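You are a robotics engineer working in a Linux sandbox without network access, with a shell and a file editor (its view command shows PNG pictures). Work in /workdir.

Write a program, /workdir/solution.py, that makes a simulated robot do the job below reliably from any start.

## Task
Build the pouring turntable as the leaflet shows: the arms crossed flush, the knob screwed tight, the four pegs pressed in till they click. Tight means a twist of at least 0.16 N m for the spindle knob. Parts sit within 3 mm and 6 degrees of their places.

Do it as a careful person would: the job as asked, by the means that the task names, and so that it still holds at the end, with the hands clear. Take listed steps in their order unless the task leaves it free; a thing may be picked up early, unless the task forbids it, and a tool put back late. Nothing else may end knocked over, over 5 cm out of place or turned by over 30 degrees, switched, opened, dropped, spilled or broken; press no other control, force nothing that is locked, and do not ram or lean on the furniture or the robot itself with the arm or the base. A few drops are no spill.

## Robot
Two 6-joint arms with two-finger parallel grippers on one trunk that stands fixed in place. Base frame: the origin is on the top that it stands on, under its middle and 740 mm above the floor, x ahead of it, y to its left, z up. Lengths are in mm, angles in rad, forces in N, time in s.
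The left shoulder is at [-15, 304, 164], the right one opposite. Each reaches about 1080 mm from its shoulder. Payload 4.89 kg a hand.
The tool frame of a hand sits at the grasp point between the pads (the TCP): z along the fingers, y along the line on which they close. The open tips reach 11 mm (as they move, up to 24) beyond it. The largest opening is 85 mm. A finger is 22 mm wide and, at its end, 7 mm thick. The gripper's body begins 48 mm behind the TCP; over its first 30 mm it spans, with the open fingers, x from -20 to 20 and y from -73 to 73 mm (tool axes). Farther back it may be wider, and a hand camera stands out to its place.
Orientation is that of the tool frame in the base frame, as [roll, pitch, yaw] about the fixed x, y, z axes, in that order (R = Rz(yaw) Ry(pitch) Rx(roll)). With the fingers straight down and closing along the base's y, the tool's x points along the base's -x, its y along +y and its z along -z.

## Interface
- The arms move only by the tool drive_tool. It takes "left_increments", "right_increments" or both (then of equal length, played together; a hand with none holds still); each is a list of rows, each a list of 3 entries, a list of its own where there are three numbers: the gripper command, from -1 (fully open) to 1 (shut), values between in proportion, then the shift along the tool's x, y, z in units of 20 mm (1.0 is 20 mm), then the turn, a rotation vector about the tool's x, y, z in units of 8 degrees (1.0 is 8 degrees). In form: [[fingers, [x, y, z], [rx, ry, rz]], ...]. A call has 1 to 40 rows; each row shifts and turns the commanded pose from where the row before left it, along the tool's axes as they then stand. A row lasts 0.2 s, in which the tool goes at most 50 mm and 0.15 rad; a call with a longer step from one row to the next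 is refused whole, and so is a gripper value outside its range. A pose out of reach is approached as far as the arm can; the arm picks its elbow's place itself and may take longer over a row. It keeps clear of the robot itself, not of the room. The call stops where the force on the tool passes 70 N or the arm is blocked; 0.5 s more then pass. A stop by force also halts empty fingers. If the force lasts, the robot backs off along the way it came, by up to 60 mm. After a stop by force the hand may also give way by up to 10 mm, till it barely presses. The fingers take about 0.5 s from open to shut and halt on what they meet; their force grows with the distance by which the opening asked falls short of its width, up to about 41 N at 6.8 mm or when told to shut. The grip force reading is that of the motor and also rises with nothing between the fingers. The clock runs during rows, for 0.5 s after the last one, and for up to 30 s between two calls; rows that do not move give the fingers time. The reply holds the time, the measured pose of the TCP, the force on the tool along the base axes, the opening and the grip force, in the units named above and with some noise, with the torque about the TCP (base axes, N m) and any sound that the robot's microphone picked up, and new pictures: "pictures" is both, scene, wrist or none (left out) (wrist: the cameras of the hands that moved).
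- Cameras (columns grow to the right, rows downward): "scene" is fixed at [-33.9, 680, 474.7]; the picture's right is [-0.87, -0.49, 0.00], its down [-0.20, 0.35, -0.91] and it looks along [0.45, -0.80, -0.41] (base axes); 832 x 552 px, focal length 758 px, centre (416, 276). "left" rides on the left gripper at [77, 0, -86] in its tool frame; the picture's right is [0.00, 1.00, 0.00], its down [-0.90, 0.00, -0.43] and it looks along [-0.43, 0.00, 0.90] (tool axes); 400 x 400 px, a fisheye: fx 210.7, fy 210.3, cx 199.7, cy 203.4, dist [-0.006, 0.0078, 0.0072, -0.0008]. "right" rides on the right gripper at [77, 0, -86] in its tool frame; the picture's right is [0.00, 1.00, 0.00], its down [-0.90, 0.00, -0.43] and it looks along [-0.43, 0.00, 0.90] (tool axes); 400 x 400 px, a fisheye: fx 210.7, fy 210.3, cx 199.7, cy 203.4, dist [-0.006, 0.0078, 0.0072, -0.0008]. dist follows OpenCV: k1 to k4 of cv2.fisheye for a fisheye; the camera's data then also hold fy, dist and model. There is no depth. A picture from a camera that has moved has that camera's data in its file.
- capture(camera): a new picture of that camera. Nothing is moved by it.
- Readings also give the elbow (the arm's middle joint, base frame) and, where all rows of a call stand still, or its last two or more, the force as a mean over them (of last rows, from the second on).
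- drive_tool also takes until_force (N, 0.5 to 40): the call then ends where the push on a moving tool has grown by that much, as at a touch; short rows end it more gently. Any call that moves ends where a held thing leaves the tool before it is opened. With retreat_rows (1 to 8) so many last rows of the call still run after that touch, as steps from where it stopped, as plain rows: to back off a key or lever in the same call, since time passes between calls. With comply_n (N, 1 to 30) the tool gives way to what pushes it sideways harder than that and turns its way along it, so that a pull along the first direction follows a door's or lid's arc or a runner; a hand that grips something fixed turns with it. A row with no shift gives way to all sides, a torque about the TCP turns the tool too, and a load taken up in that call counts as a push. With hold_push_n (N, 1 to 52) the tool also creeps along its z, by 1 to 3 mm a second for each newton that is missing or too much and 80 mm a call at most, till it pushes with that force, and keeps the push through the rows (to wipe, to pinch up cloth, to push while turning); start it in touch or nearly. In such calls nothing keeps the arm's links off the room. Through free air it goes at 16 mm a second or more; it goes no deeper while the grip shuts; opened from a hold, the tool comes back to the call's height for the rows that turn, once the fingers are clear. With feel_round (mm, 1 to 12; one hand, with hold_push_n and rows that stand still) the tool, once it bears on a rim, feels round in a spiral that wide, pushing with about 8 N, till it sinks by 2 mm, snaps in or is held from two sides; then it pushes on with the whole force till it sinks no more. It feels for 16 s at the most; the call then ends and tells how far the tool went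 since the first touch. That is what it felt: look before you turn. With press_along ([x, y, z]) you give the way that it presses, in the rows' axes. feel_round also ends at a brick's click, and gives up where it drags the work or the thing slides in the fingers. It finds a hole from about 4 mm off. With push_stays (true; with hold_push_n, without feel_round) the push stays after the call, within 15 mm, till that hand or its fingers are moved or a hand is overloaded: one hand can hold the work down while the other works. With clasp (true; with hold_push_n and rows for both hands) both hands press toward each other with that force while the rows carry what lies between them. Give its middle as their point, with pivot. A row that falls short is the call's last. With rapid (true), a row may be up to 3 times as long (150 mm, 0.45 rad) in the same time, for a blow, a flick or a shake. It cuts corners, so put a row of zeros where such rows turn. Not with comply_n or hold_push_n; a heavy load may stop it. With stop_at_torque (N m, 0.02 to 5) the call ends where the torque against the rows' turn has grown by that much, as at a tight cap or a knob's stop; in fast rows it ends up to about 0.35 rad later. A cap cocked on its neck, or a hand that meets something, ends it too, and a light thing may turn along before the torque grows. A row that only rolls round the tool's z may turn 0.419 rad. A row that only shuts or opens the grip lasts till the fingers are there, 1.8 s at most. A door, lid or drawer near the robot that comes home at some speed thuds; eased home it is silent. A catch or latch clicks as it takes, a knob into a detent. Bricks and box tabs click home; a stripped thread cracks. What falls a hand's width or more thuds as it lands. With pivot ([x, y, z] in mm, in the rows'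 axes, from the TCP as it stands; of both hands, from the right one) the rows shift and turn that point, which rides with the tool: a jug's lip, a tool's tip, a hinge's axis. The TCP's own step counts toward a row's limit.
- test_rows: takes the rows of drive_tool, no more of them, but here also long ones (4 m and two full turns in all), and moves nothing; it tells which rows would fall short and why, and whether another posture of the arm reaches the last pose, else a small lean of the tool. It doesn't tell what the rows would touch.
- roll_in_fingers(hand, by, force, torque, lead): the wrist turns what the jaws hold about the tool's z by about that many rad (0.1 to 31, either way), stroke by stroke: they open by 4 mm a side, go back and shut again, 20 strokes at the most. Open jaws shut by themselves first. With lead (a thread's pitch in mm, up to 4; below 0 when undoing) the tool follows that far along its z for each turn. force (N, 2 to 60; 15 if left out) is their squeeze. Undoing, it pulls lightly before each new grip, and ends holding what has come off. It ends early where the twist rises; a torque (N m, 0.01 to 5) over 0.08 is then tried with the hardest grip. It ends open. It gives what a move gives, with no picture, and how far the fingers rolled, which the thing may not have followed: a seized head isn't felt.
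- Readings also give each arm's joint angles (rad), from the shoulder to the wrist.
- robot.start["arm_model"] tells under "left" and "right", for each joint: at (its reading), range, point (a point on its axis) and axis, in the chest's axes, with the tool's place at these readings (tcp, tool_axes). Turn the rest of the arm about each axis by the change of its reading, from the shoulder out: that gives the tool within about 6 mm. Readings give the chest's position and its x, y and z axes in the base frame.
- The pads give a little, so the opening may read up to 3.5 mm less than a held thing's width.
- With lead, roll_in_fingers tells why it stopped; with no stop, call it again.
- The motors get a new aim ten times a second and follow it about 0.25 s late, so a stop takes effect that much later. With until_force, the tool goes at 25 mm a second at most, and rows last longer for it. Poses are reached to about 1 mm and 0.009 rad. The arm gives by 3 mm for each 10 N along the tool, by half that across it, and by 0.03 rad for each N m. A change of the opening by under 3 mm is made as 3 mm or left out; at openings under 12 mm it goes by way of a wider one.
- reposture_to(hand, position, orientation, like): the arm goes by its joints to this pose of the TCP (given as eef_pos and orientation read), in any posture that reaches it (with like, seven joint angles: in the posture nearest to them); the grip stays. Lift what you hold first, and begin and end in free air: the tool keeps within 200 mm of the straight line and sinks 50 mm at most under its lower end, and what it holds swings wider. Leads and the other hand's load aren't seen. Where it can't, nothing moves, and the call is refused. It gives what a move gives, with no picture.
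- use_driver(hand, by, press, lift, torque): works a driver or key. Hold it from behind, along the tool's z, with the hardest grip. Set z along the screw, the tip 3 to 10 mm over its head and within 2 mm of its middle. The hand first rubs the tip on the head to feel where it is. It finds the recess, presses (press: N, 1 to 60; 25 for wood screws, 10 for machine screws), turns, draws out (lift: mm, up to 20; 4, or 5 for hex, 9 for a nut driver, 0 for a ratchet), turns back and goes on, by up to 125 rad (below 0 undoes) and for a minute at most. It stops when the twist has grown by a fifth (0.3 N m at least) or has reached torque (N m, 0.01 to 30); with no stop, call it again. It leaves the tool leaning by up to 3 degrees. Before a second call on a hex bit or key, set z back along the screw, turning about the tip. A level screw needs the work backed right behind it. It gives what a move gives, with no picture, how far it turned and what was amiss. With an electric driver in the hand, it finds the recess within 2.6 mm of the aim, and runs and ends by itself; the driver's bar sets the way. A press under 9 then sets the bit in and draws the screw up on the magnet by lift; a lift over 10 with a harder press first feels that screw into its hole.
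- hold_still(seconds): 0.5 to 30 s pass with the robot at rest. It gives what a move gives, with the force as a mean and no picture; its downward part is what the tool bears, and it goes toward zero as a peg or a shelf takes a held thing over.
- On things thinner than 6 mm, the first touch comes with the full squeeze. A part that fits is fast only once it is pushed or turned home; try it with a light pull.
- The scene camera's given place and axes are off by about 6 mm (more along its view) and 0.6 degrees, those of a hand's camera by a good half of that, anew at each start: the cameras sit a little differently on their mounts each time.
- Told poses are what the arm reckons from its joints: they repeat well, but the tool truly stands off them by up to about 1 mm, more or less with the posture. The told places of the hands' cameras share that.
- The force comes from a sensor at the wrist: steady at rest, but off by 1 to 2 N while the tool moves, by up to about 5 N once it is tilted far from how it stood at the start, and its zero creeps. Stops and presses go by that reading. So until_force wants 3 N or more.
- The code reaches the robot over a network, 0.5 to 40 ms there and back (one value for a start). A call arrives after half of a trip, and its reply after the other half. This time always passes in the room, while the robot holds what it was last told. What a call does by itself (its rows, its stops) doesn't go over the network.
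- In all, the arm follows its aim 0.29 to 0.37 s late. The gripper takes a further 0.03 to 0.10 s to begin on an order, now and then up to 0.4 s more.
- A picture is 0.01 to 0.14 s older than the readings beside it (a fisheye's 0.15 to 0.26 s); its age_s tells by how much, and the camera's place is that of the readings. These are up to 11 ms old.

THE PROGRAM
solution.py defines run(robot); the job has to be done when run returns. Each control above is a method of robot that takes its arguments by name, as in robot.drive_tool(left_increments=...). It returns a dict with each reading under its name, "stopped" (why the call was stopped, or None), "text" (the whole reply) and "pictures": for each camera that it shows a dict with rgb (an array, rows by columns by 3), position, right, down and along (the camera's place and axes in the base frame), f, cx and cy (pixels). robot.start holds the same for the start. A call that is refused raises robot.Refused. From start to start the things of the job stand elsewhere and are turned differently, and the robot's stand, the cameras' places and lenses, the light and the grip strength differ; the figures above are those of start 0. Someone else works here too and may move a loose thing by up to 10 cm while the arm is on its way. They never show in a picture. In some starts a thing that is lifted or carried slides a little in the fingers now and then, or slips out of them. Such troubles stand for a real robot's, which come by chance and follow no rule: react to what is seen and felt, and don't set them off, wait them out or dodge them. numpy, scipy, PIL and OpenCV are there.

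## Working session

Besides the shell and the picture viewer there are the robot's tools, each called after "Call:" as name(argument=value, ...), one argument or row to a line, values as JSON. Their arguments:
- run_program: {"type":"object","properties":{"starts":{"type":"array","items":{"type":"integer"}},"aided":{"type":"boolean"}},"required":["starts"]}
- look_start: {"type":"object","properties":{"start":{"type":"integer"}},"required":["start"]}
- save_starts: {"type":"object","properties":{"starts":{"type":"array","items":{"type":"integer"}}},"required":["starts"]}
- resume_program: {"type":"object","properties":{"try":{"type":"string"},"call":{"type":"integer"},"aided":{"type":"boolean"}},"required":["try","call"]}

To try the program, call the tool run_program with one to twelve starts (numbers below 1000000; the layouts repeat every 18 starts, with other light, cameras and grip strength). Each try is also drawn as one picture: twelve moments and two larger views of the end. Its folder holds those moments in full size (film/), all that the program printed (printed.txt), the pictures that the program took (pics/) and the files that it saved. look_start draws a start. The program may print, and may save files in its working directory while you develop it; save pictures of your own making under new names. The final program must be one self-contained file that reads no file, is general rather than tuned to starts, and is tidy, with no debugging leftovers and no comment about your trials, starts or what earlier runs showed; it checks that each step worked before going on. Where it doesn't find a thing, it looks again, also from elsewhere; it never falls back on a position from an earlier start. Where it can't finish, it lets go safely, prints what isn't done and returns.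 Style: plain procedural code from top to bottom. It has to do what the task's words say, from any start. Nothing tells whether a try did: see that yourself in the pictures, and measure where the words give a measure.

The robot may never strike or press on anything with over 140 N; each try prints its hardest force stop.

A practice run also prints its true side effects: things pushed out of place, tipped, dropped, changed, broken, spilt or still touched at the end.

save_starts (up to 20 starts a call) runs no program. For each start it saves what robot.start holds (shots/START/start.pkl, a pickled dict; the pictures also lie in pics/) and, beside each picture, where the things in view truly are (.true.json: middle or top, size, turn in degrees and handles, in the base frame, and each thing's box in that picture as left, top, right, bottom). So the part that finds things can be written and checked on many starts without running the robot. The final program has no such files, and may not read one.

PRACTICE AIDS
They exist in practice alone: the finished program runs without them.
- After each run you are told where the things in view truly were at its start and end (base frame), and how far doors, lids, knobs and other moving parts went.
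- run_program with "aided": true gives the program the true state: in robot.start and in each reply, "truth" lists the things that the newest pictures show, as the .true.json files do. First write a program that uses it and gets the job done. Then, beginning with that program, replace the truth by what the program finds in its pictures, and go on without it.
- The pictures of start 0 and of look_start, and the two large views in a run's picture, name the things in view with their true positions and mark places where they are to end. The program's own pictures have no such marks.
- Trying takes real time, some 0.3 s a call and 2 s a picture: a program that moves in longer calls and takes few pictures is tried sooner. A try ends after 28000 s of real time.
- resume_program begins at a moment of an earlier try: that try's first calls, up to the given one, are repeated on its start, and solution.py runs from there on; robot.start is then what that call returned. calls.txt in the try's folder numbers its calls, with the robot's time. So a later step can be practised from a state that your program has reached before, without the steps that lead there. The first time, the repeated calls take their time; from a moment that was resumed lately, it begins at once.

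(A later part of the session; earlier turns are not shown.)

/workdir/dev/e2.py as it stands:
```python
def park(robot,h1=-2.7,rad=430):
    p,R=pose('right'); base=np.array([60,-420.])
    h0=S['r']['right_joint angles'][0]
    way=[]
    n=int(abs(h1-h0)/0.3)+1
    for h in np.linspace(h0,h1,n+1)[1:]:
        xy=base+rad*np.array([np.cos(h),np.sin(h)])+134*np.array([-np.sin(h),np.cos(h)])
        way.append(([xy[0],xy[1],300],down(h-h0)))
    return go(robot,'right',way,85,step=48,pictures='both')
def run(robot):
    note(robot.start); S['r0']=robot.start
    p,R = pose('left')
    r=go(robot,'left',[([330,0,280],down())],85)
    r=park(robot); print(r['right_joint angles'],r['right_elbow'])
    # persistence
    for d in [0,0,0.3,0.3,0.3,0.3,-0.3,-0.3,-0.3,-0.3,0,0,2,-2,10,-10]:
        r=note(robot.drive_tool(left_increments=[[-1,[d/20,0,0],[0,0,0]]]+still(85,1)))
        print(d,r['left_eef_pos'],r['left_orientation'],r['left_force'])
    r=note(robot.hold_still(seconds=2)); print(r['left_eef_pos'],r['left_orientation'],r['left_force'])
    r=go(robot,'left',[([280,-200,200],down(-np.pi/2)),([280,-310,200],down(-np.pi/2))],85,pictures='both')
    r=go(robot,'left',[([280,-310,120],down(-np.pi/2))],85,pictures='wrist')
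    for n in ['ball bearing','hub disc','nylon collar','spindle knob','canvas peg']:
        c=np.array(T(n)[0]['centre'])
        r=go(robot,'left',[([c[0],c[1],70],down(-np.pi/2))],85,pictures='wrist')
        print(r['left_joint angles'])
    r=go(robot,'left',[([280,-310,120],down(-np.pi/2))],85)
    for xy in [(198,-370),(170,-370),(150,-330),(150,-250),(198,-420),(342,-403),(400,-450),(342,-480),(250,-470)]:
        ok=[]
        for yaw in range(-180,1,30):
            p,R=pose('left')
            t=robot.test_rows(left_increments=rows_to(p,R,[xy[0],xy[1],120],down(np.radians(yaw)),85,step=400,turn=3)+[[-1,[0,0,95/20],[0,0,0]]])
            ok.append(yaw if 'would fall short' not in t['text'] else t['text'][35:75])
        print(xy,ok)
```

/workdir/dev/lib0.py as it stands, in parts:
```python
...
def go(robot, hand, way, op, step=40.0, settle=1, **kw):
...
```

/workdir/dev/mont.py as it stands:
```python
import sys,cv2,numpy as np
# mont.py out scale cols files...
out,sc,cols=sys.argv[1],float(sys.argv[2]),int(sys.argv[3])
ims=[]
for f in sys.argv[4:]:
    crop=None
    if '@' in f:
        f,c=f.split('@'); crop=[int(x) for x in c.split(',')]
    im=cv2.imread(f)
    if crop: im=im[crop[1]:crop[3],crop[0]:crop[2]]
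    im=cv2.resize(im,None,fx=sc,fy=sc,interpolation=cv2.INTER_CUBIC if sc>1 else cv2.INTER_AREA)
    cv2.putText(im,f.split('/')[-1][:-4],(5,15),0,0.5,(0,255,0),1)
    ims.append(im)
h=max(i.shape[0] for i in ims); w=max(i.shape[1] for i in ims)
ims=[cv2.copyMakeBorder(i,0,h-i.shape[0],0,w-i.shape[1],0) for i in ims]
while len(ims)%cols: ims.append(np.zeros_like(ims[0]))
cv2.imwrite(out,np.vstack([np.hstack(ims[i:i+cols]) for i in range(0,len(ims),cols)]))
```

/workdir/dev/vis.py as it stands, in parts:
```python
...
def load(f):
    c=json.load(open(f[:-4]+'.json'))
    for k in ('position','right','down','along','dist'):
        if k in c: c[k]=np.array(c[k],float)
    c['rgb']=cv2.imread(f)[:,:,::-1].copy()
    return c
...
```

View /workdir/pics/a.png

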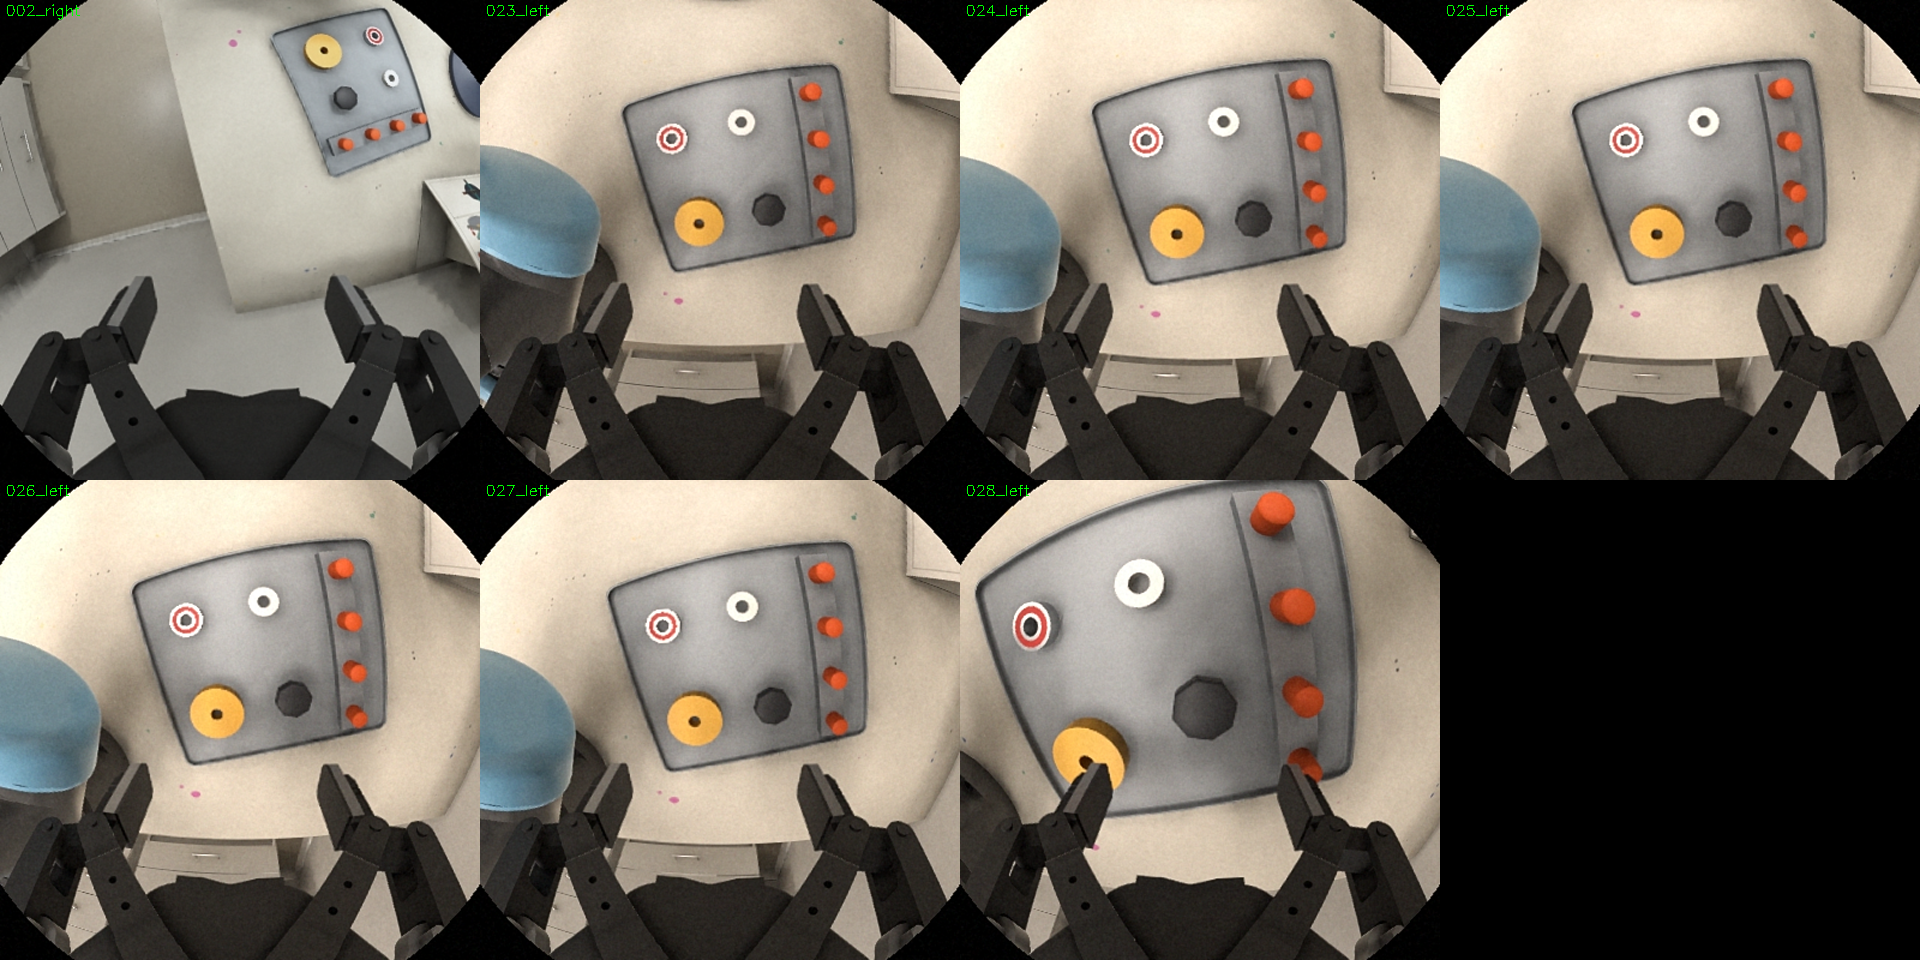

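```bash
cd /workdir; ls runs/004_start6/film; python3 dev/mont.py pics/a.png 1.1 2 runs/004_start6/pics/002_scene.png shots/10/pics/000_scene.png shots/11/pics/000_scene.png $(ls runs/004_start6/film/* | sed -n 3p)
```

```text
00_0s.png
01_5s.png
02_5s.png
03_10s.png
04_16s.png
05_16s.png
06_21s.png
07_21s.png
08_29s.png
09_35s.png
10_35s.png
11_40s.png
```

View /workdir/pics/a.png

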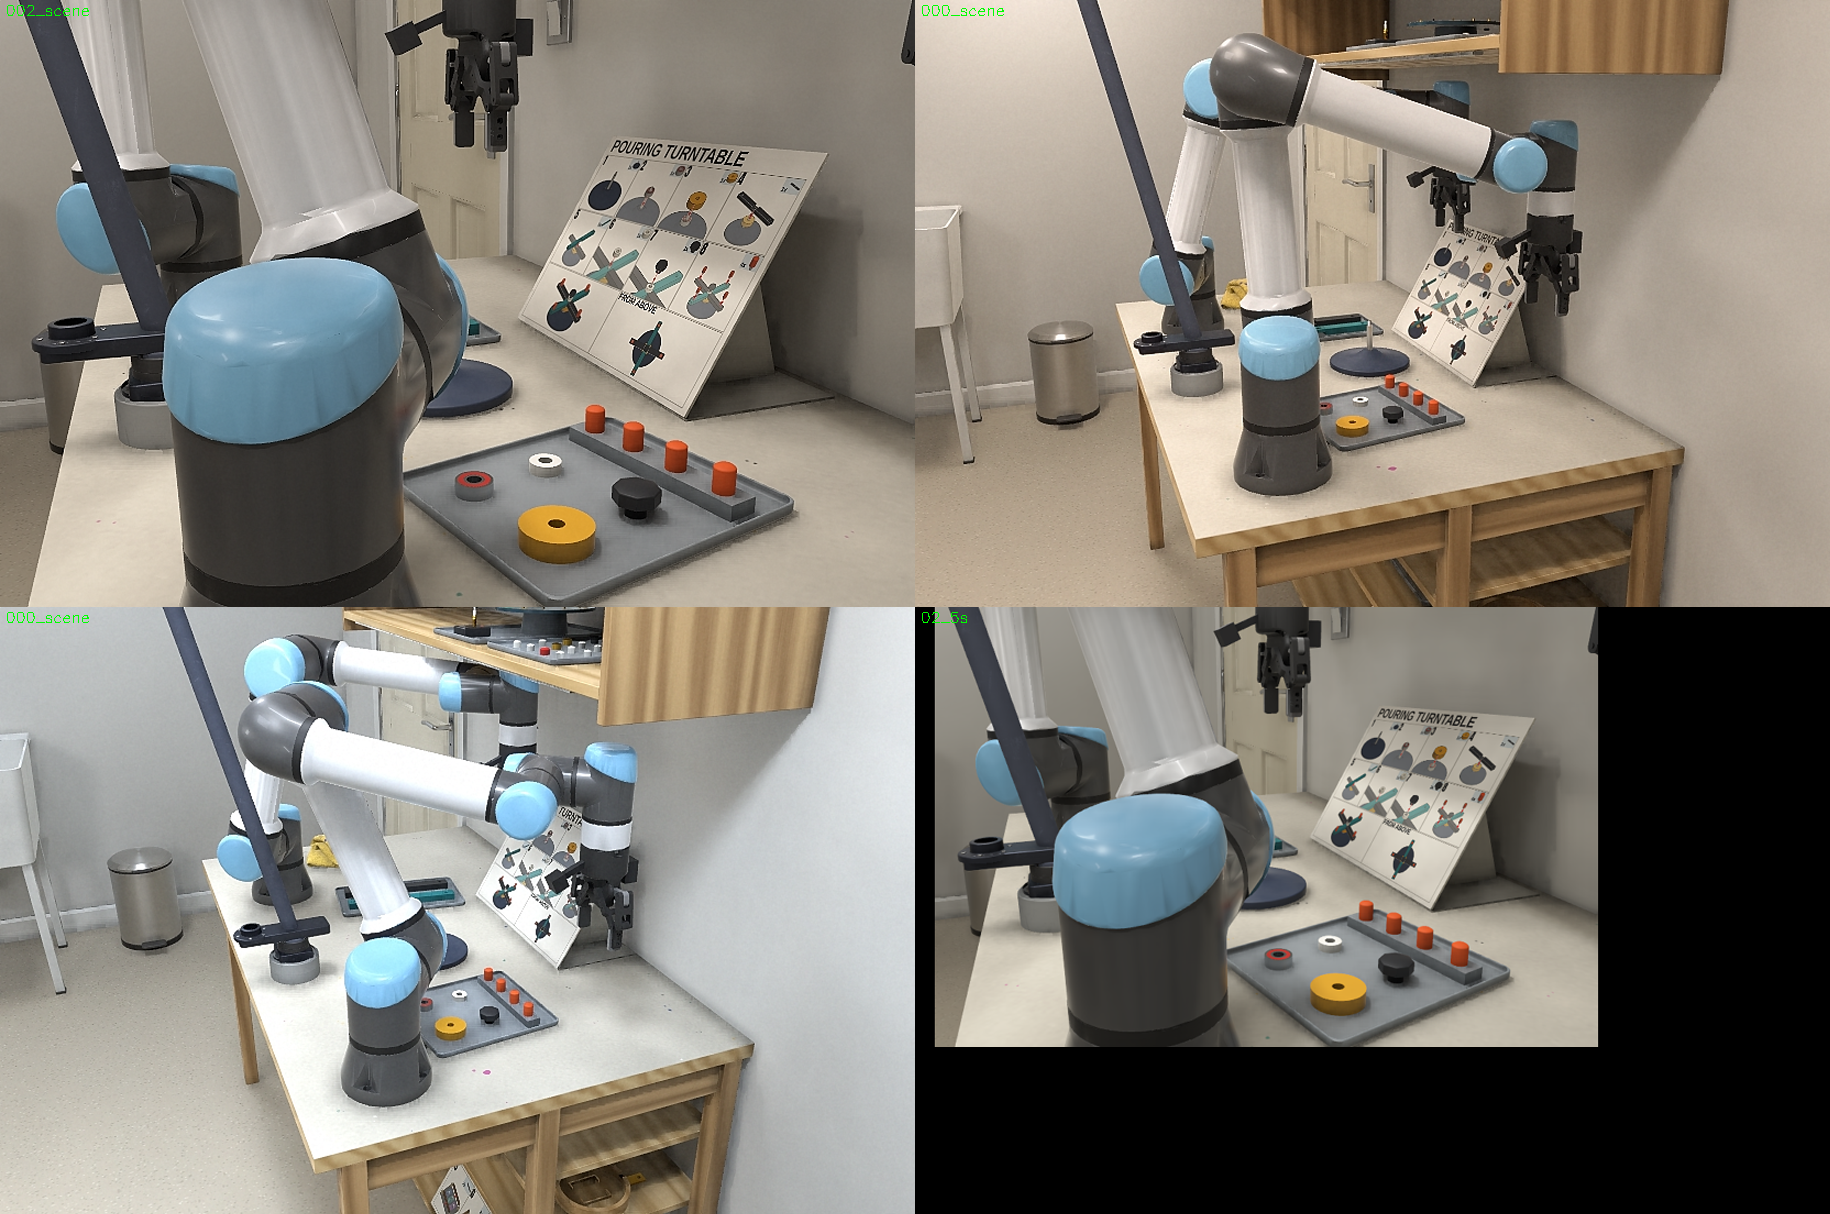

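```bash
cd /workdir; python3 -c "
import sys; sys.path.insert(0,'dev')
from vis import *
def tri(obs):
    A=0;b=0
    for f,(u,v) in obs:
        c=load(f); d=c['along']+c['right']*(u-c['cx'])/c['f']+c['down']*(v-c['cy'])/c['f']; d/=np.linalg.norm(d)
        M=np.eye(3)-np.outer(d,d); A=A+M; b=b+M@c['position']
    return np.linalg.solve(A,b)
a,b='shots/10/pics/000_scene.png','shots/11/pics/000_scene.png'
print(tri([(a,(532,66)),(b,(543.6,106))]), tri([(a,((1720-915)/1.1,73/1.1)),(b,(811/1.1,(708-607)/1.1))]),tri([(a,(532,50/1.1)),(b,(600/1.1,(698-607)/1.1))]))
print('table',tri([(a,((1683-915)/1.1,448/1.1)),(b,(753/1.1,(1044-607)/1.1))]),tri([(a,((1196-915)/1.1,541/1.1)),(b,(315/1.1,(1160-607)/1.1))]))
"
sed -i 's/way.append((\[xy\[0\],xy\[1\],300\]/way.append(([xy[0],xy[1],235]/; s/    way=\[\]/    way=[([p[0],p[1],235],None)]/' dev/e2.py
python3 - <<'EOF'
import re
s=open('/workdir/dev/e2.py').read()
a=s.index('    # persistence'); b=s.index("    r=go(robot,'left',[([280,-200,200]")
s=s[:a]+s[b:]
s=s.replace("else t['text'][35:75])","else t['text'][45:66])")
open('/workdir/dev/e2.py','w').write(s)
EOF
cat dev/lib0.py dev/e2.py > solution.py
```

```text
[ 308.06972961 -588.85624319  580.9302612 ] [ 634.06160023 -618.1104123   580.91504447] [ 318.89681445 -569.68070327  609.26268341]
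table [ 625.38078292 -632.01469835   29.21614378] [-110.02282274 -604.98707624   10.87169267]
```

Call:
run_program(
  starts=[6],
  aided=true,
)

```text
start 6: the program ran to its end; ended at 25 s after 73 calls; force stops 0; side effects: none; picture: runs/005_start6/film.png
truly, at the start (base frame, mm): spindle foot middle [284.0, 13.0, 49.0], turned -23.0 degrees; ball bearing middle [231.0, -241.0, 10.0], turned 103.0 degrees; hub disc middle [259.0, -337.0, 12.0], turned 103.0 degrees; nylon collar middle [304.0, -224.0, 9.0], turned 103.0 degrees; black arm middle [274.0, 274.0, 12.0], turned -178.0 degrees; teal arm middle [277.0, 205.0, 12.0], turned -178.0 degrees; spindle knob middle [336.0, -319.0, 17.0], turned 103.0 degrees; canvas peg middle [373.0, -188.0, 24.0], turned 103.0 degrees; canvas peg middle [384.0, -237.0, 24.0], turned 103.0 degrees; canvas peg middle [395.0, -285.0, 24.0], turned 103.0 degrees; canvas peg middle [407.0, -334.0, 24.0], turned 103.0 degrees; turntable leaflet middle [586.0, 46.0, 133.0], turned -90.0 degrees; turntable parts tray middle [317.0, -278.0, 9.0], turned -77.0 degrees; turntable arms tray middle [275.0, 239.0, 6.0], turned -88.0 degrees
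truly, at the end (base frame, mm): spindle foot middle [284.0, 13.0, 49.0], turned -23.0 degrees; ball bearing middle [231.0, -241.0, 10.0], turned 103.0 degrees; hub disc middle [259.0, -337.0, 12.0], turned 103.0 degrees; nylon collar middle [304.0, -224.0, 9.0], turned 103.0 degrees; spindle knob middle [336.0, -319.0, 17.0], turned 103.0 degrees; canvas peg middle [373.0, -188.0, 24.0], turned 103.0 degrees; canvas peg middle [384.0, -237.0, 24.0], turned 103.0 degrees; canvas peg middle [395.0, -285.0, 24.0], turned 103.0 degrees; canvas peg middle [407.0, -334.0, 24.0], turned 103.0 degrees; turntable parts tray middle [317.0, -278.0, 9.0], turned -77.0 degrees
87.0]
left to [ 280. -310.  200.] err [-0.5  0.   0. ] [-0.001   0.0004  0.0002] F [0.4, -0.4, 0.5] gap 85.1 t 12.9
left to [ 280. -310.  120.] err [0.8 0.5 0.4] [-0.001   0.0004  0.0002] F [-0.2, -0.3, 0.2] gap 85.1 t 14.4
left to [ 231. -241.   70.] err [-0.3 -0.1  0.1] [-0.003   0.0004  0.0002] F [0.5, -0.7, 0.1] gap 85.1 t 15.8
[1.121, 0.586, 0.0, 1.538, 2.128, 1.569, -0.45]
left to [ 259. -337.   70.] err [-0.6 -0.1 -0.8] [ 0.007  -0.0036  0.0002] F [0.3, -0.5, 0.2] gap 85.1 t 17.3
[1.145, 0.812, 0.0, 1.136, 1.944, 1.576, -0.426]
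left to [ 304. -224.   70.] err [ 0.7  0.3 -0.2] [-0.004  -0.0016  0.0002] F [0.3, -0.9, -0.5] gap 85.1 t 19.0
[1.011, 0.599, 0.0, 1.517, 2.121, 1.571, -0.56]
left to [ 336. -319.   70.] err [-0.7 -0.6  0. ] [0.004  0.0004 0.0002] F [0.1, -0.4, -0.4] gap 85.1 t 20.5
[1.044, 0.826, 0.0, 1.11, 1.934, 1.573, -0.527]
left to [ 373. -188.   70.] err [ 0.1  0.  -0.2] [-0.003   0.0004  0.0002] F [0.3, -0.5, 0.1] gap 85.1 t 22.1
[0.897, 0.59, 0.0, 1.534, 2.128, 1.569, -0.674]
left to [ 280. -310.  120.] err [ 0.2  0.4 -0.6] [-0.002   0.0004  0.0002] F [0.5, -0.7, 0.0] gap 85.1 t 24.0
(198, -370) [-180, -150, ' arm would meet the r', 'the arm would meet th', 'the arm would meet th', ' arm would meet the r', 'the arm would meet th']
(170, -370) ['the arm would meet th', 'the arm would meet th', 'the arm would meet th', 'the arm would meet th', 'the arm would meet th', 'the arm would meet th', 'the arm would meet th']
(150, -330) ['the arm would meet th', ' arm would meet the o', ' arm would meet the o', ' arm would meet the r', 'the arm would meet th', 'the arm would meet th', 'the arm would meet th']
(150, -250) [-180, -150, -120, -90, -60, -30, 0]
(198, -420) ['the arm would meet th', 'the arm would meet th', 'the arm would meet th', 'the arm would meet th', 'the arm would meet th', 'the arm would meet th', 'the arm would meet th']
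(342, -403) [-180, -150, -120, -90, -60, -30, 0]
(400, -450) ['joint 3 at its end (1', 'joint 3 at its end (1', 'joint 3 at its end (1', 'joint 3 at its end (1', 'joint 3 at its end (1', 'joint 3 at its end (1', 'joint 3 at its end (1']
(342, -480) ['joint 3 at its end (1', 'joint 3 at its end (1', 'joint 3 at its end (1', 'joint 3 at its end (1', 'joint 3 at its end (1', 'joint 3 at its end (1', 'joint 3 at its end (1']
(250, -470) ['nt 3 at its end (1 is', 'nt 3 at its end (1 is', 'nt 3 at its end (1 is', 'nt 3 at its end (1 is', 'the arm would meet th', ' arm would meet the o', 'the arm would meet th']
```

```bash
cd /workdir; cat > dev/lib1.py <<'EOF'
import numpy as np, cv2, pickle, json
from scipy.spatial.transform import Rotation as Rot

S = {'cmd':{}, 'op':{'left':85,'right':85}, 'truth':{}}
def note(r):
    S['r'] = r
    for t in r.get('truth',[]) or []:
        if t['name']!='canvas peg': S['truth'][t['name']]=t
    return r
def pose(hand='left'):
    r = S['r']
    return np.array(r[hand+'_eef_pos'], float), Rot.from_euler('xyz', r[hand+'_orientation']).as_matrix()
def down(yaw=0.0, lean=0.0):
    return Rot.from_euler('z', yaw).as_matrix() @ np.diag([-1.0, 1.0, -1.0]) @ Rot.from_euler('y', lean).as_matrix()
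def gval(op):
    return float(np.clip(1 - 2*op/85.0, -1, 1))
def rows_to(p0, R0, p1, R1, op, step=40.0, turn=0.14):
    p1 = np.array(p1, float)
    rv = Rot.from_matrix(R0.T @ R1).as_rotvec()
    n = int(max(1, np.ceil(np.linalg.norm(p1-p0)/step), np.ceil(np.linalg.norm(rv)/turn)))
    rows = []
    R = R0
    for i in range(n):
        rows.append([gval(op), (R.T @ (p1-p0)/n/20).tolist(), (rv/n/np.radians(8)).tolist()])
        R = R @ Rot.from_rotvec(rv/n).as_matrix()
    return rows
def still(op, n):
    return [[gval(op), [0,0,0], [0,0,0]] for _ in range(n)]
def show(tag,r,hand='left'):
    extra=[l for l in r['text'].split('\n') if not l.startswith(('left_','right_','chest','clock','left joints','right joints'))]
    print(tag, r[hand+'_eef_pos'], r[hand+'_orientation'], 'F', r[hand+'_force'], 'T', r[hand+'_torque'], 'gap', r[hand+'_finger_gap'], r[hand+'_finger_force'], 't', r['clock'], extra or '')
def go(robot, way, op=None, hand='left', step=40.0, settle=1, tag='', **kw):
    op = S['op'][hand] if op is None else op
    S['op'][hand]=op
    p, R = S['cmd'].get(hand) or pose(hand)
    rows = []
    for p1, R1 in way:
        R1 = R if R1 is None else R1
        rows += rows_to(p, R, p1, R1, op, step)
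        p, R = np.array(p1, float), R1
    rows += still(op, settle)
    while rows:
        r = note(robot.drive_tool(**{hand+'_increments': rows[:40]}, **kw))
        rows = rows[40:]
        if r['stopped']: break
    q, Q = pose(hand)
    S['cmd'][hand] = None if (r['stopped'] or 'hold_push_n' in kw or 'fell short' in r['text'] or np.linalg.norm(q-p)>15) else (p,R)
    show(f'{tag} to {np.round(p,1)}', r, hand)
    return r
def C(name):
    return np.array(S['truth'][name]['centre'],float)
def park(robot,h1=-2.7,rad=430):
    p,R=pose('right'); base=np.array([60,-420.])
    h0=S['r']['right_joint angles'][0]
    way=[([p[0],p[1],235],None)]
    n=int(abs(h1-h0)/0.3)+1
    for h in np.linspace(h0,h1,n+1)[1:]:
        xy=base+rad*np.array([np.cos(h),np.sin(h)])+134*np.array([-np.sin(h),np.cos(h)])
        way.append(([xy[0],xy[1],235],down(h-h0)))
    return go(robot,way,85,hand='right',step=48)
def at(xy,z): return np.array([xy[0],xy[1],z],float)
EOF
cat > dev/e3.py <<'EOF'
def ring(robot,name,w,zg,h,yaw=-np.pi/2,off=(0,0)):
    R=down(yaw)
    c=C(name)
    go(robot,[(at(pose()[0],160),None),(at(c,160),R),(at(c,70),R)],op=min(85,w+24),pictures='wrist',tag=name)
    c=C(name)
    go(robot,[(at(c,70),R),(at(c,zg),R)],step=15,pictures='wrist')
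    go(robot,[],op=0,settle=4,pictures='wrist',tag='shut')
    f=C('spindle foot')
    z0=98+zg-4
    go(robot,[(at(c,160),R),(at(f,160),R),(at(f,z0+25),R)],pictures='wrist')
    f=C('spindle foot')+np.array([*off,0])
    go(robot,[(at(f,z0+3),R)],pictures='wrist')
    r=go(robot,[(at(f,zg+20),R)],step=5,until_force=5,settle=0,pictures='wrist',tag='down')
    if pose()[0][2]>z0-20:
        go(robot,[],settle=3,hold_push_n=8,feel_round=4,pictures='wrist',tag='feel')
        r=go(robot,[(at(pose()[0],zg+20),R)],step=5,until_force=5,settle=0,pictures='wrist',tag='down')
    go(robot,[],op=min(85,w+16),settle=3,tag='open')
    go(robot,[(at(pose()[0],150),None)],pictures='both')
    print(S['truth'][name],S['truth']['spindle foot'])
def arm(robot,name,yawto,d=32):
    t=S['truth'][name]; c=C(name); yaw=np.radians((t['yaw']+90)%180-90); R=down(yaw)
    go(robot,[(at(pose()[0],160),None),(at(c-d*R[:,0],160),R),(at(c-d*R[:,0],80),R)],op=50,pictures='wrist',tag=name)
    t=S['truth'][name]; c=C(name); yaw=np.radians((t['yaw']+90)%180-90); R=down(yaw)
    g=c-d*R[:,0]; zg=30
    go(robot,[(at(g,70),R),(at(g,zg),R)],step=15,pictures='wrist')
    go(robot,[],op=0,settle=4,pictures='wrist',tag='shut')
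    R2=down(yawto); f=C('spindle foot')-d*R2[:,0]; z0=98+zg-4
    go(robot,[(at(g,160),R),(at(f,160),R2),(at(f,z0+25),R2)],pictures='wrist')
    f=C('spindle foot')-d*R2[:,0]
    go(robot,[(at(f,z0+3),R2)],pictures='wrist')
    r=go(robot,[(at(f,zg+20),R2)],step=5,until_force=4,settle=0,pictures='wrist',tag='down')
    if pose()[0][2]>z0-20:
        go(robot,[],settle=3,hold_push_n=6,feel_round=4,pictures='wrist',tag='feel')
        r=go(robot,[(at(pose()[0],zg+20),R2)],step=5,until_force=4,settle=0,pictures='wrist',tag='down')
    go(robot,[],op=42,settle=3,tag='open')
    go(robot,[(at(pose()[0],150),None)],pictures='both')
    print(S['truth'][name],S['truth']['spindle foot'])
def run(robot):
    note(robot.start)
    p,R=pose()
    go(robot,[([330,0,240],down())],pictures='wrist')
    park(robot)
    f=C('spindle foot')
    for yaw,z,d in [(0,150,0),(-1.05,130,-30),(-2.1,200,0),(-3.1,130,-50),(-1.57,115,0),(0,115,-60),(1.0,150,-20)]:
        R=down(yaw)
        go(robot,[(at(f+d*R[:,0],z),R)],pictures='wrist',settle=2)
    go(robot,[(at(f,160),down(-0.5))])
    ring(robot,'ball bearing',32,30,12)
    ring(robot,'hub disc',56,26.5,16)
    arm(robot,'black arm',0)
    arm(robot,'teal arm',-np.pi/2)
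    ring(robot,'nylon collar',28,30,10)
EOF
cat dev/lib1.py dev/e3.py > solution.py
```

```text
(no output)
```

Call:
run_program(
  starts=[6],
  aided=true,
)

```text
start 6: the program ran to its end; ended at 127 s after 54 calls; force stops 0; side effects: none; picture: runs/006_start6/film.png
truly, at the start (base frame, mm): spindle foot middle [284.0, 13.0, 49.0], turned -23.0 degrees; ball bearing middle [231.0, -241.0, 10.0], turned 103.0 degrees; hub disc middle [259.0, -337.0, 12.0], turned 103.0 degrees; nylon collar middle [304.0, -224.0, 9.0], turned 103.0 degrees; black arm middle [274.0, 274.0, 12.0], turned -178.0 degrees; teal arm middle [277.0, 205.0, 12.0], turned -178.0 degrees; spindle knob middle [336.0, -319.0, 17.0], turned 103.0 degrees; canvas peg middle [373.0, -188.0, 24.0], turned 103.0 degrees; canvas peg middle [384.0, -237.0, 24.0], turned 103.0 degrees; canvas peg middle [395.0, -285.0, 24.0], turned 103.0 degrees; canvas peg middle [407.0, -334.0, 24.0], turned 103.0 degrees; turntable leaflet middle [586.0, 46.0, 133.0], turned -90.0 degrees; turntable parts tray middle [317.0, -278.0, 9.0], turned -77.0 degrees; turntable arms tray middle [275.0, 239.0, 6.0], turned -88.0 degrees
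truly, at the end (base frame, mm): spindle foot middle [284.0, 13.0, 49.0], turned -23.0 degrees; hub disc middle [284.0, 13.0, 54.0], turned 104.0 degrees; nylon collar middle [285.0, 13.0, 83.0], turned 110.0 degrees; black arm middle [284.0, 13.0, 70.0], turned 179.0 degrees; teal arm middle [284.0, 13.0, 70.0], turned 90.0 degrees; spindle knob middle [336.0, -319.0, 17.0], turned 103.0 degrees; canvas peg middle [407.0, -334.0, 24.0], turned 103.0 degrees; turntable arms tray middle [275.0, 240.0, 6.0], turned -88.0 degrees; turntable leaflet middle [586.0, 46.0, 133.0], turned -90.0 degrees; turntable parts tray middle [317.0, -278.0, 9.0], turned -77.0 degrees
84.3, -18.8, 149.9] [-3.14, -0.01, 1.56] F [0.2, -0.6, 0.4] T [0.11, 0.0, 0.02] gap 42.3 0.1 t 104.9 
{'name': 'teal arm', 'centre': [284.0, 13.0, 70.0], 'size': [260.0, 26.0, 16.0], 'yaw': 90.0, 'tilt': 0, 'foot_top_z': [62.0, 78.0]} {'name': 'spindle foot', 'centre': [284.0, 13.0, 49.0], 'size': [170.0, 170.0, 98.0], 'yaw': -23.0, 'tilt': 0, 'foot_top_z': [0.0, 98.0]}
nylon collar to [ 304. -224.   70.] [304.2, -224.2, 70.6] [-3.14, 0.004, 1.567] F [0.3, -0.2, 0.6] T [0.05, 0.02, -0.02] gap 52.4 0.0 t 107.8 
 to [ 304. -224.   30.] [303.9, -224.5, 30.5] [-3.14, 0.004, 1.567] F [0.1, -0.2, 0.4] T [0.04, 0.01, 0.0] gap 52.4 0.0 t 109.5 
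shut to [ 304. -224.   30.] [303.9, -224.5, 30.7] [-3.14, 0.004, 1.567] F [0.2, -0.1, 0.4] T [0.03, 0.02, 0.01] gap 27.2 33.9 t 111.1 
 to [284.  13. 149.] [283.7, 13.4, 148.5] [-3.14, 0.004, 1.567] F [-0.2, -0.4, 0.0] T [0.08, -0.04, 0.03] gap 27.2 33.4 t 114.2 
 to [284.  13. 127.] [283.7, 13.5, 126.5] [-3.14, 0.004, 1.567] F [0.1, -0.2, 0.0] T [0.03, -0.01, 0.01] gap 27.2 33.5 t 115.3 
down to [284.  13.  50.] [284.1, 13.1, 113.7] [-3.14, 0.004, 1.567] F [0.9, -1.9, -0.8] T [0.14, 0.0, 0.01] gap 27.2 33.7 t 116.8 ["stopped in row 5 (left hand): the force on the tool changed by as much as was asked; the commanded pose now lies on the row's line, as far along as the tool got"]
feel to [284.1  13.1 113.7] [285.1, 12.0, 104.0] [-3.131, 0.003, 1.553] F [-1.6, -0.1, 1.0] T [0.01, 0.01, -0.01] gap 26.0 33.5 t 123.0 ['the left tool went since the first touch: [0.9, -1.0, -0.2]', 'stopped in row 3 (left hand): it sank and bears again, or is held from two sides; the commanded pose is now the measured one']
down to [285.1  12.   50. ] [285.1, 11.9, 104.0] [-3.131, 0.003, 1.553] F [-0.1, 0.0, 1.0] T [0.0, 0.05, -0.02] gap 26.0 33.5 t 124.0 ["stopped in row 2 (left hand): the force on the tool changed by as much as was asked; the commanded pose now lies on the row's line, as far along as the tool got"]
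open to [285.1  11.9 104. ] [285.1, 11.9, 104.0] [-3.131, 0.003, 1.553] F [0.2, -0.3, 0.2] T [0.04, 0.02, -0.02] gap 44.0 0.1 t 125.5 
 to [285.1  11.9 150. ] [285.0, 11.7, 149.9] [-3.131, 0.003, 1.553] F [0.1, -0.3, -0.1] T [0.06, 0.0, -0.01] gap 44.0 0.0 t 126.8 
{'name': 'nylon collar', 'centre': [285.0, 13.0, 83.0], 'size': [28.0, 28.0, 10.0], 'yaw': 110.0, 'tilt': 0, 'foot_top_z': [78.0, 88.0]} {'name': 'spindle foot', 'centre': [284.0, 13.0, 49.0], 'size': [170.0, 170.0, 98.0], 'yaw': -23.0, 'tilt': 0, 'foot_top_z': [0.0, 98.0]}
```

```bash
cd /workdir/runs/006_start6; sed -e "s/; the commanded pose.*//" -e "s/stopped in row//" -e "s/(left hand): the force on the tool changed by as much as was asked/FORCE/" printed.txt | grep -v "^{" | cut -c1-230 | sed -n 10,52p; ls pics | grep png | tr '\n' ' '
```

```text
 to [284.  13. 160.] [283.8, 13.5, 159.7] [-3.14, -0.002, 2.64] F [0.6, -0.5, 0.1] T [0.08, 0.08, 0.0] gap 85.1 0.0 t 31.1 
ball bearing to [ 231. -241.   70.] [230.8, -240.7, 69.8] [-3.14, 0.003, 1.571] F [0.8, -0.7, 0.4] T [0.12, 0.12, 0.01] gap 56.3 0.1 t 34.8 
 to [ 231. -241.   30.] [231.2, -240.8, 30.2] [-3.14, 0.003, 1.571] F [0.2, -0.7, 0.5] T [0.12, 0.03, 0.0] gap 56.3 0.1 t 36.5 
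shut to [ 231. -241.   30.] [231.1, -240.7, 30.4] [-3.142, 0.002, 1.571] F [0.0, -0.4, 0.7] T [0.11, 0.06, -0.01] gap 31.1 34.0 t 38.1 
 to [284.  13. 149.] [283.6, 13.5, 148.9] [-3.142, 0.002, 1.571] F [0.7, -0.7, -0.2] T [0.13, 0.09, 0.0] gap 31.1 33.5 t 41.4 
 to [284.  13. 127.] [283.5, 13.3, 126.5] [-3.142, 0.002, 1.571] F [0.3, -0.3, 0.1] T [0.06, 0.02, 0.0] gap 31.1 34.2 t 42.5 
down to [284.  13.  50.] [284.0, 13.1, 60.1] [-3.142, 0.003, 1.571] F [-0.1, -0.5, 1.1] T [0.09, 0.01, 0.01] gap 30.8 33.3 t 46.3 [" 16 FORCE
open to [284.   13.1  60.1] [284.0, 13.1, 60.1] [-3.142, 0.003, 1.571] F [0.1, -0.5, 0.3] T [0.09, 0.0, 0.02] gap 47.9 0.1 t 47.8 
 to [284.   13.1 150. ] [283.7, 13.4, 150.1] [-3.142, 0.003, 1.571] F [0.1, -0.3, 0.3] T [0.07, 0.02, -0.02] gap 47.9 0.0 t 49.2 
hub disc to [ 259. -337.   70.] [259.3, -336.4, 69.3] [-3.142, 0.0, 1.573] F [0.5, -0.8, 0.2] T [0.13, 0.07, -0.02] gap 80.1 0.0 t 52.7 
 to [ 259.  -337.    26.5] [258.9, -336.4, 25.3] [-3.142, 0.0, 1.573] F [0.3, -0.5, 0.4] T [0.09, 0.07, 0.01] gap 80.1 0.1 t 54.4 
shut to [ 259.  -337.    26.5] [258.8, -336.5, 25.7] [-3.142, 0.0, 1.573] F [0.6, -0.3, 0.7] T [0.04, 0.1, 0.0] gap 54.3 33.9 t 56.1 
 to [284.   13.  145.5] [284.1, 14.2, 145.5] [-3.142, 0.0, 1.571] F [0.7, -0.6, -0.3] T [0.13, 0.08, -0.02] gap 54.3 34.3 t 59.8 
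 to [284.   13.  123.5] [284.3, 13.8, 123.8] [-3.142, 0.0, 1.573] F [0.0, -1.2, 0.0] T [0.2, 0.01, 0.02] gap 54.3 33.5 t 60.8 
down to [284.   13.   46.5] [284.5, 13.3, 67.8] [-3.142, 0.0, 1.571] F [0.5, 0.0, 1.3] T [0.04, 0.06, 0.0] gap 54.3 33.9 t 64.2 [" 14 FORCE
open to [284.5  13.3  67.8] [284.5, 13.3, 67.8] [-3.142, 0.0, 1.571] F [0.6, -0.3, 0.8] T [0.07, 0.07, 0.0] gap 72.5 0.2 t 65.6 
 to [284.5  13.3 150. ] [284.4, 13.4, 149.9] [-3.142, 0.0, 1.571] F [0.3, -0.8, -0.1] T [0.12, 0.01, -0.01] gap 72.5 0.0 t 67.1 
black arm to [306.  275.1  80. ] [305.1, 275.1, 80.8] [-3.142, -0.002, -3.108] F [0.2, -0.5, 0.5] T [0.1, 0.01, 0.0] gap 50.4 0.0 t 71.0 
 to [306.  275.1  30. ] [305.6, 275.0, 30.8] [-3.142, -0.002, -3.11] F [0.5, -0.3, 0.6] T [0.05, 0.09, 0.01] gap 50.4 0.0 t 72.7 
shut to [306.  275.1  30. ] [305.5, 275.0, 31.0] [-3.142, 0.0, -3.108] F [0.5, -0.1, 0.1] T [0.05, 0.01, 0.01] gap 26.0 34.4 t 74.6 
 to [316.  13. 149.] [315.1, 12.8, 149.1] [3.142, 0.003, -3.138] F [0.5, -0.5, -1.3] T [0.07, 0.03, 0.01] gap 26.0 33.6 t 77.8 
 to [316.  13. 127.] [315.3, 12.6, 127.1] [3.142, 0.003, -3.138] F [0.2, -0.5, -1.0] T [0.11, -0.01, 0.0] gap 26.0 34.0 t 78.9 
down to [316.  13.  50.] [315.5, 12.7, 89.0] [3.142, 0.003, -3.138] F [0.5, -0.6, 1.0] T [0.08, 0.0, 0.03] gap 26.0 34.0 t 81.5 [" 10 FORCE
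open to [315.5  12.7  89. ] [315.5, 12.7, 88.9] [3.142, 0.003, -3.138] F [0.1, -0.3, 0.6] T [0.05, 0.01, 0.03] gap 42.3 0.1 t 83.0 
 to [315.5  12.7 150. ] [315.7, 12.7, 150.2] [3.142, 0.003, -3.138] F [-0.1, -0.3, 0.5] T [0.06, -0.04, 0.0] gap 42.3 0.0 t 84.2 
teal arm to [309.  206.1  80. ] [309.8, 206.9, 81.1] [3.14, -0.002, -3.115] F [0.2, -0.9, 0.3] T [0.13, 0.02, 0.02] gap 50.4 0.0 t 86.7 
 to [309.  206.1  30. ] [309.7, 206.8, 30.7] [3.14, -0.002, -3.114] F [0.4, 0.2, 0.3] T [0.0, 0.05, 0.02] gap 50.4 0.1 t 88.4 
shut to [309.  206.1  30. ] [309.8, 206.7, 30.8] [3.14, 0.0, -3.114] F [0.3, -0.4, 0.5] T [0.08, -0.02, 0.01] gap 26.0 34.0 t 90.1 
 to [284. -19. 149.] [283.4, -18.8, 148.9] [-3.14, 0.002, 1.569] F [0.2, -0.1, -0.8] T [0.01, 0.04, 0.01] gap 26.0 33.5 t 94.4 
 to [284. -19. 127.] [284.4, -19.0, 126.9] [-3.14, 0.0, 1.569] F [-0.2, -0.3, -0.5] T [0.01, -0.03, 0.01] gap 26.0 33.3 t 95.5 
down to [284. -19.  50.] [284.5, -19.4, 105.7] [-3.14, 0.002, 1.569] F [0.1, -0.9, -1.1] T [0.02, 0.03, 0.02] gap 26.0 32.9 t 97.3 [" 7 FORCE
feel to [284.5 -19.4 105.7] [284.1, -19.9, 96.3] [3.141, -0.019, 1.56] F [0.1, -1.1, 1.6] T [0.08, -0.01, 0.0] gap 26.0 33.0 t 101.1 ['the left tool went since the first touch: [-0.1, -0.4, -5.2]', ' 3 (left hand): it sank and bea
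down to [284.1 -19.9  50. ] [284.1, -19.9, 96.3] [3.141, -0.019, 1.56] F [0.2, 0.0, 1.0] T [0.05, -0.01, 0.0] gap 26.0 33.7 t 102.1 [" 2 FORCE
open to [284.1 -19.9  96.3] [284.2, -19.8, 96.3] [-3.14, -0.01, 1.56] F [0.4, -0.7, 0.1] T [0.13, 0.04, 0.01] gap 42.3 0.0 t 103.6 
 to [284.2 -19.8 150. ] [284.3, -18.8, 149.9] [-3.14, -0.01, 1.56] F [0.2, -0.6, 0.4] T [0.11, 0.0, 0.02] gap 42.3 0.1 t 104.9 
nylon collar to [ 304. -224.   70.] [304.2, -224.2, 70.6] [-3.14, 0.004, 1.567] F [0.3, -0.2, 0.6] T [0.05, 0.02, -0.02] gap 52.4 0.0 t 107.8 
 to [ 304. -224.   30.] [303.9, -224.5, 30.5] [-3.14, 0.004, 1.567] F [0.1, -0.2, 0.4] T [0.04, 0.01, 0.0] gap 52.4 0.0 t 109.5 
shut to [ 304. -224.   30.] [303.9, -224.5, 30.7] [-3.14, 0.004, 1.567] F [0.2, -0.1, 0.4] T [0.03, 0.02, 0.01] gap 27.2 33.9 t 111.1 
 to [284.  13. 149.] [283.7, 13.4, 148.5] [-3.14, 0.004, 1.567] F [-0.2, -0.4, 0.0] T [0.08, -0.04, 0.03] gap 27.2 33.4 t 114.2 
 to [284.  13. 127.] [283.7, 13.5, 126.5] [-3.14, 0.004, 1.567] F [0.1, -0.2, 0.0] T [0.03, -0.01, 0.01] gap 27.2 33.5 t 115.3 
down to [284.  13.  50.] [284.1, 13.1, 113.7] [-3.14, 0.004, 1.567] F [0.9, -1.9, -0.8] T [0.14, 0.0, 0.01] gap 27.2 33.7 t 116.8 [" 5 FORCE
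feel to [284.1  13.1 113.7] [285.1, 12.0, 104.0] [-3.131, 0.003, 1.553] F [-1.6, -0.1, 1.0] T [0.01, 0.01, -0.01] gap 26.0 33.5 t 123.0 ['the left tool went since the first touch: [0.9, -1.0, -0.2]', ' 3 (left hand): it sank and b
down to [285.1  12.   50. ] [285.1, 11.9, 104.0] [-3.131, 0.003, 1.553] F [-0.1, 0.0, 1.0] T [0.0, 0.05, -0.02] gap 26.0 33.5 t 124.0 [" 2 FORCE
000_left.png 000_right.png 000_scene.png 001_left.png 004_left.png 005_left.png 006_left.png 008_left.png 009_left.png 011_left.png 012_left.png 015_left.png 017_left.png 018_left.png 019_left.png 021_left.png 022_left.png 025_left.png 025_scene.png 026_left.png 027_left.png 029_left.png 030_left.png 032_left.png 033_left.png 036_left.png 036_scene.png 037_left.png 038_left.png 040_left.png 041_left.png 043_left.png 044_left.png 047_left.png 047_scene.png 048_left.png 049_left.png 050_left.png 052_left.png 053_left.png 055_left.png 056_left.png 058_left.png 060_left.png 060_scene.png 061_left.png 062_left.png 063_left.png 065_left.png 066_left.png 067_left.png 068_left.png 070_left.png 072_left.png 072_scene.png 
```

```bash
cd /workdir; P=runs/006_start6/pics; python3 dev/mont.py pics/a.png 1.2 4 $P/0{18,21,22,25,29,30,36,40,41,47,55,56}_left.png
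```

```text
(no output)
```

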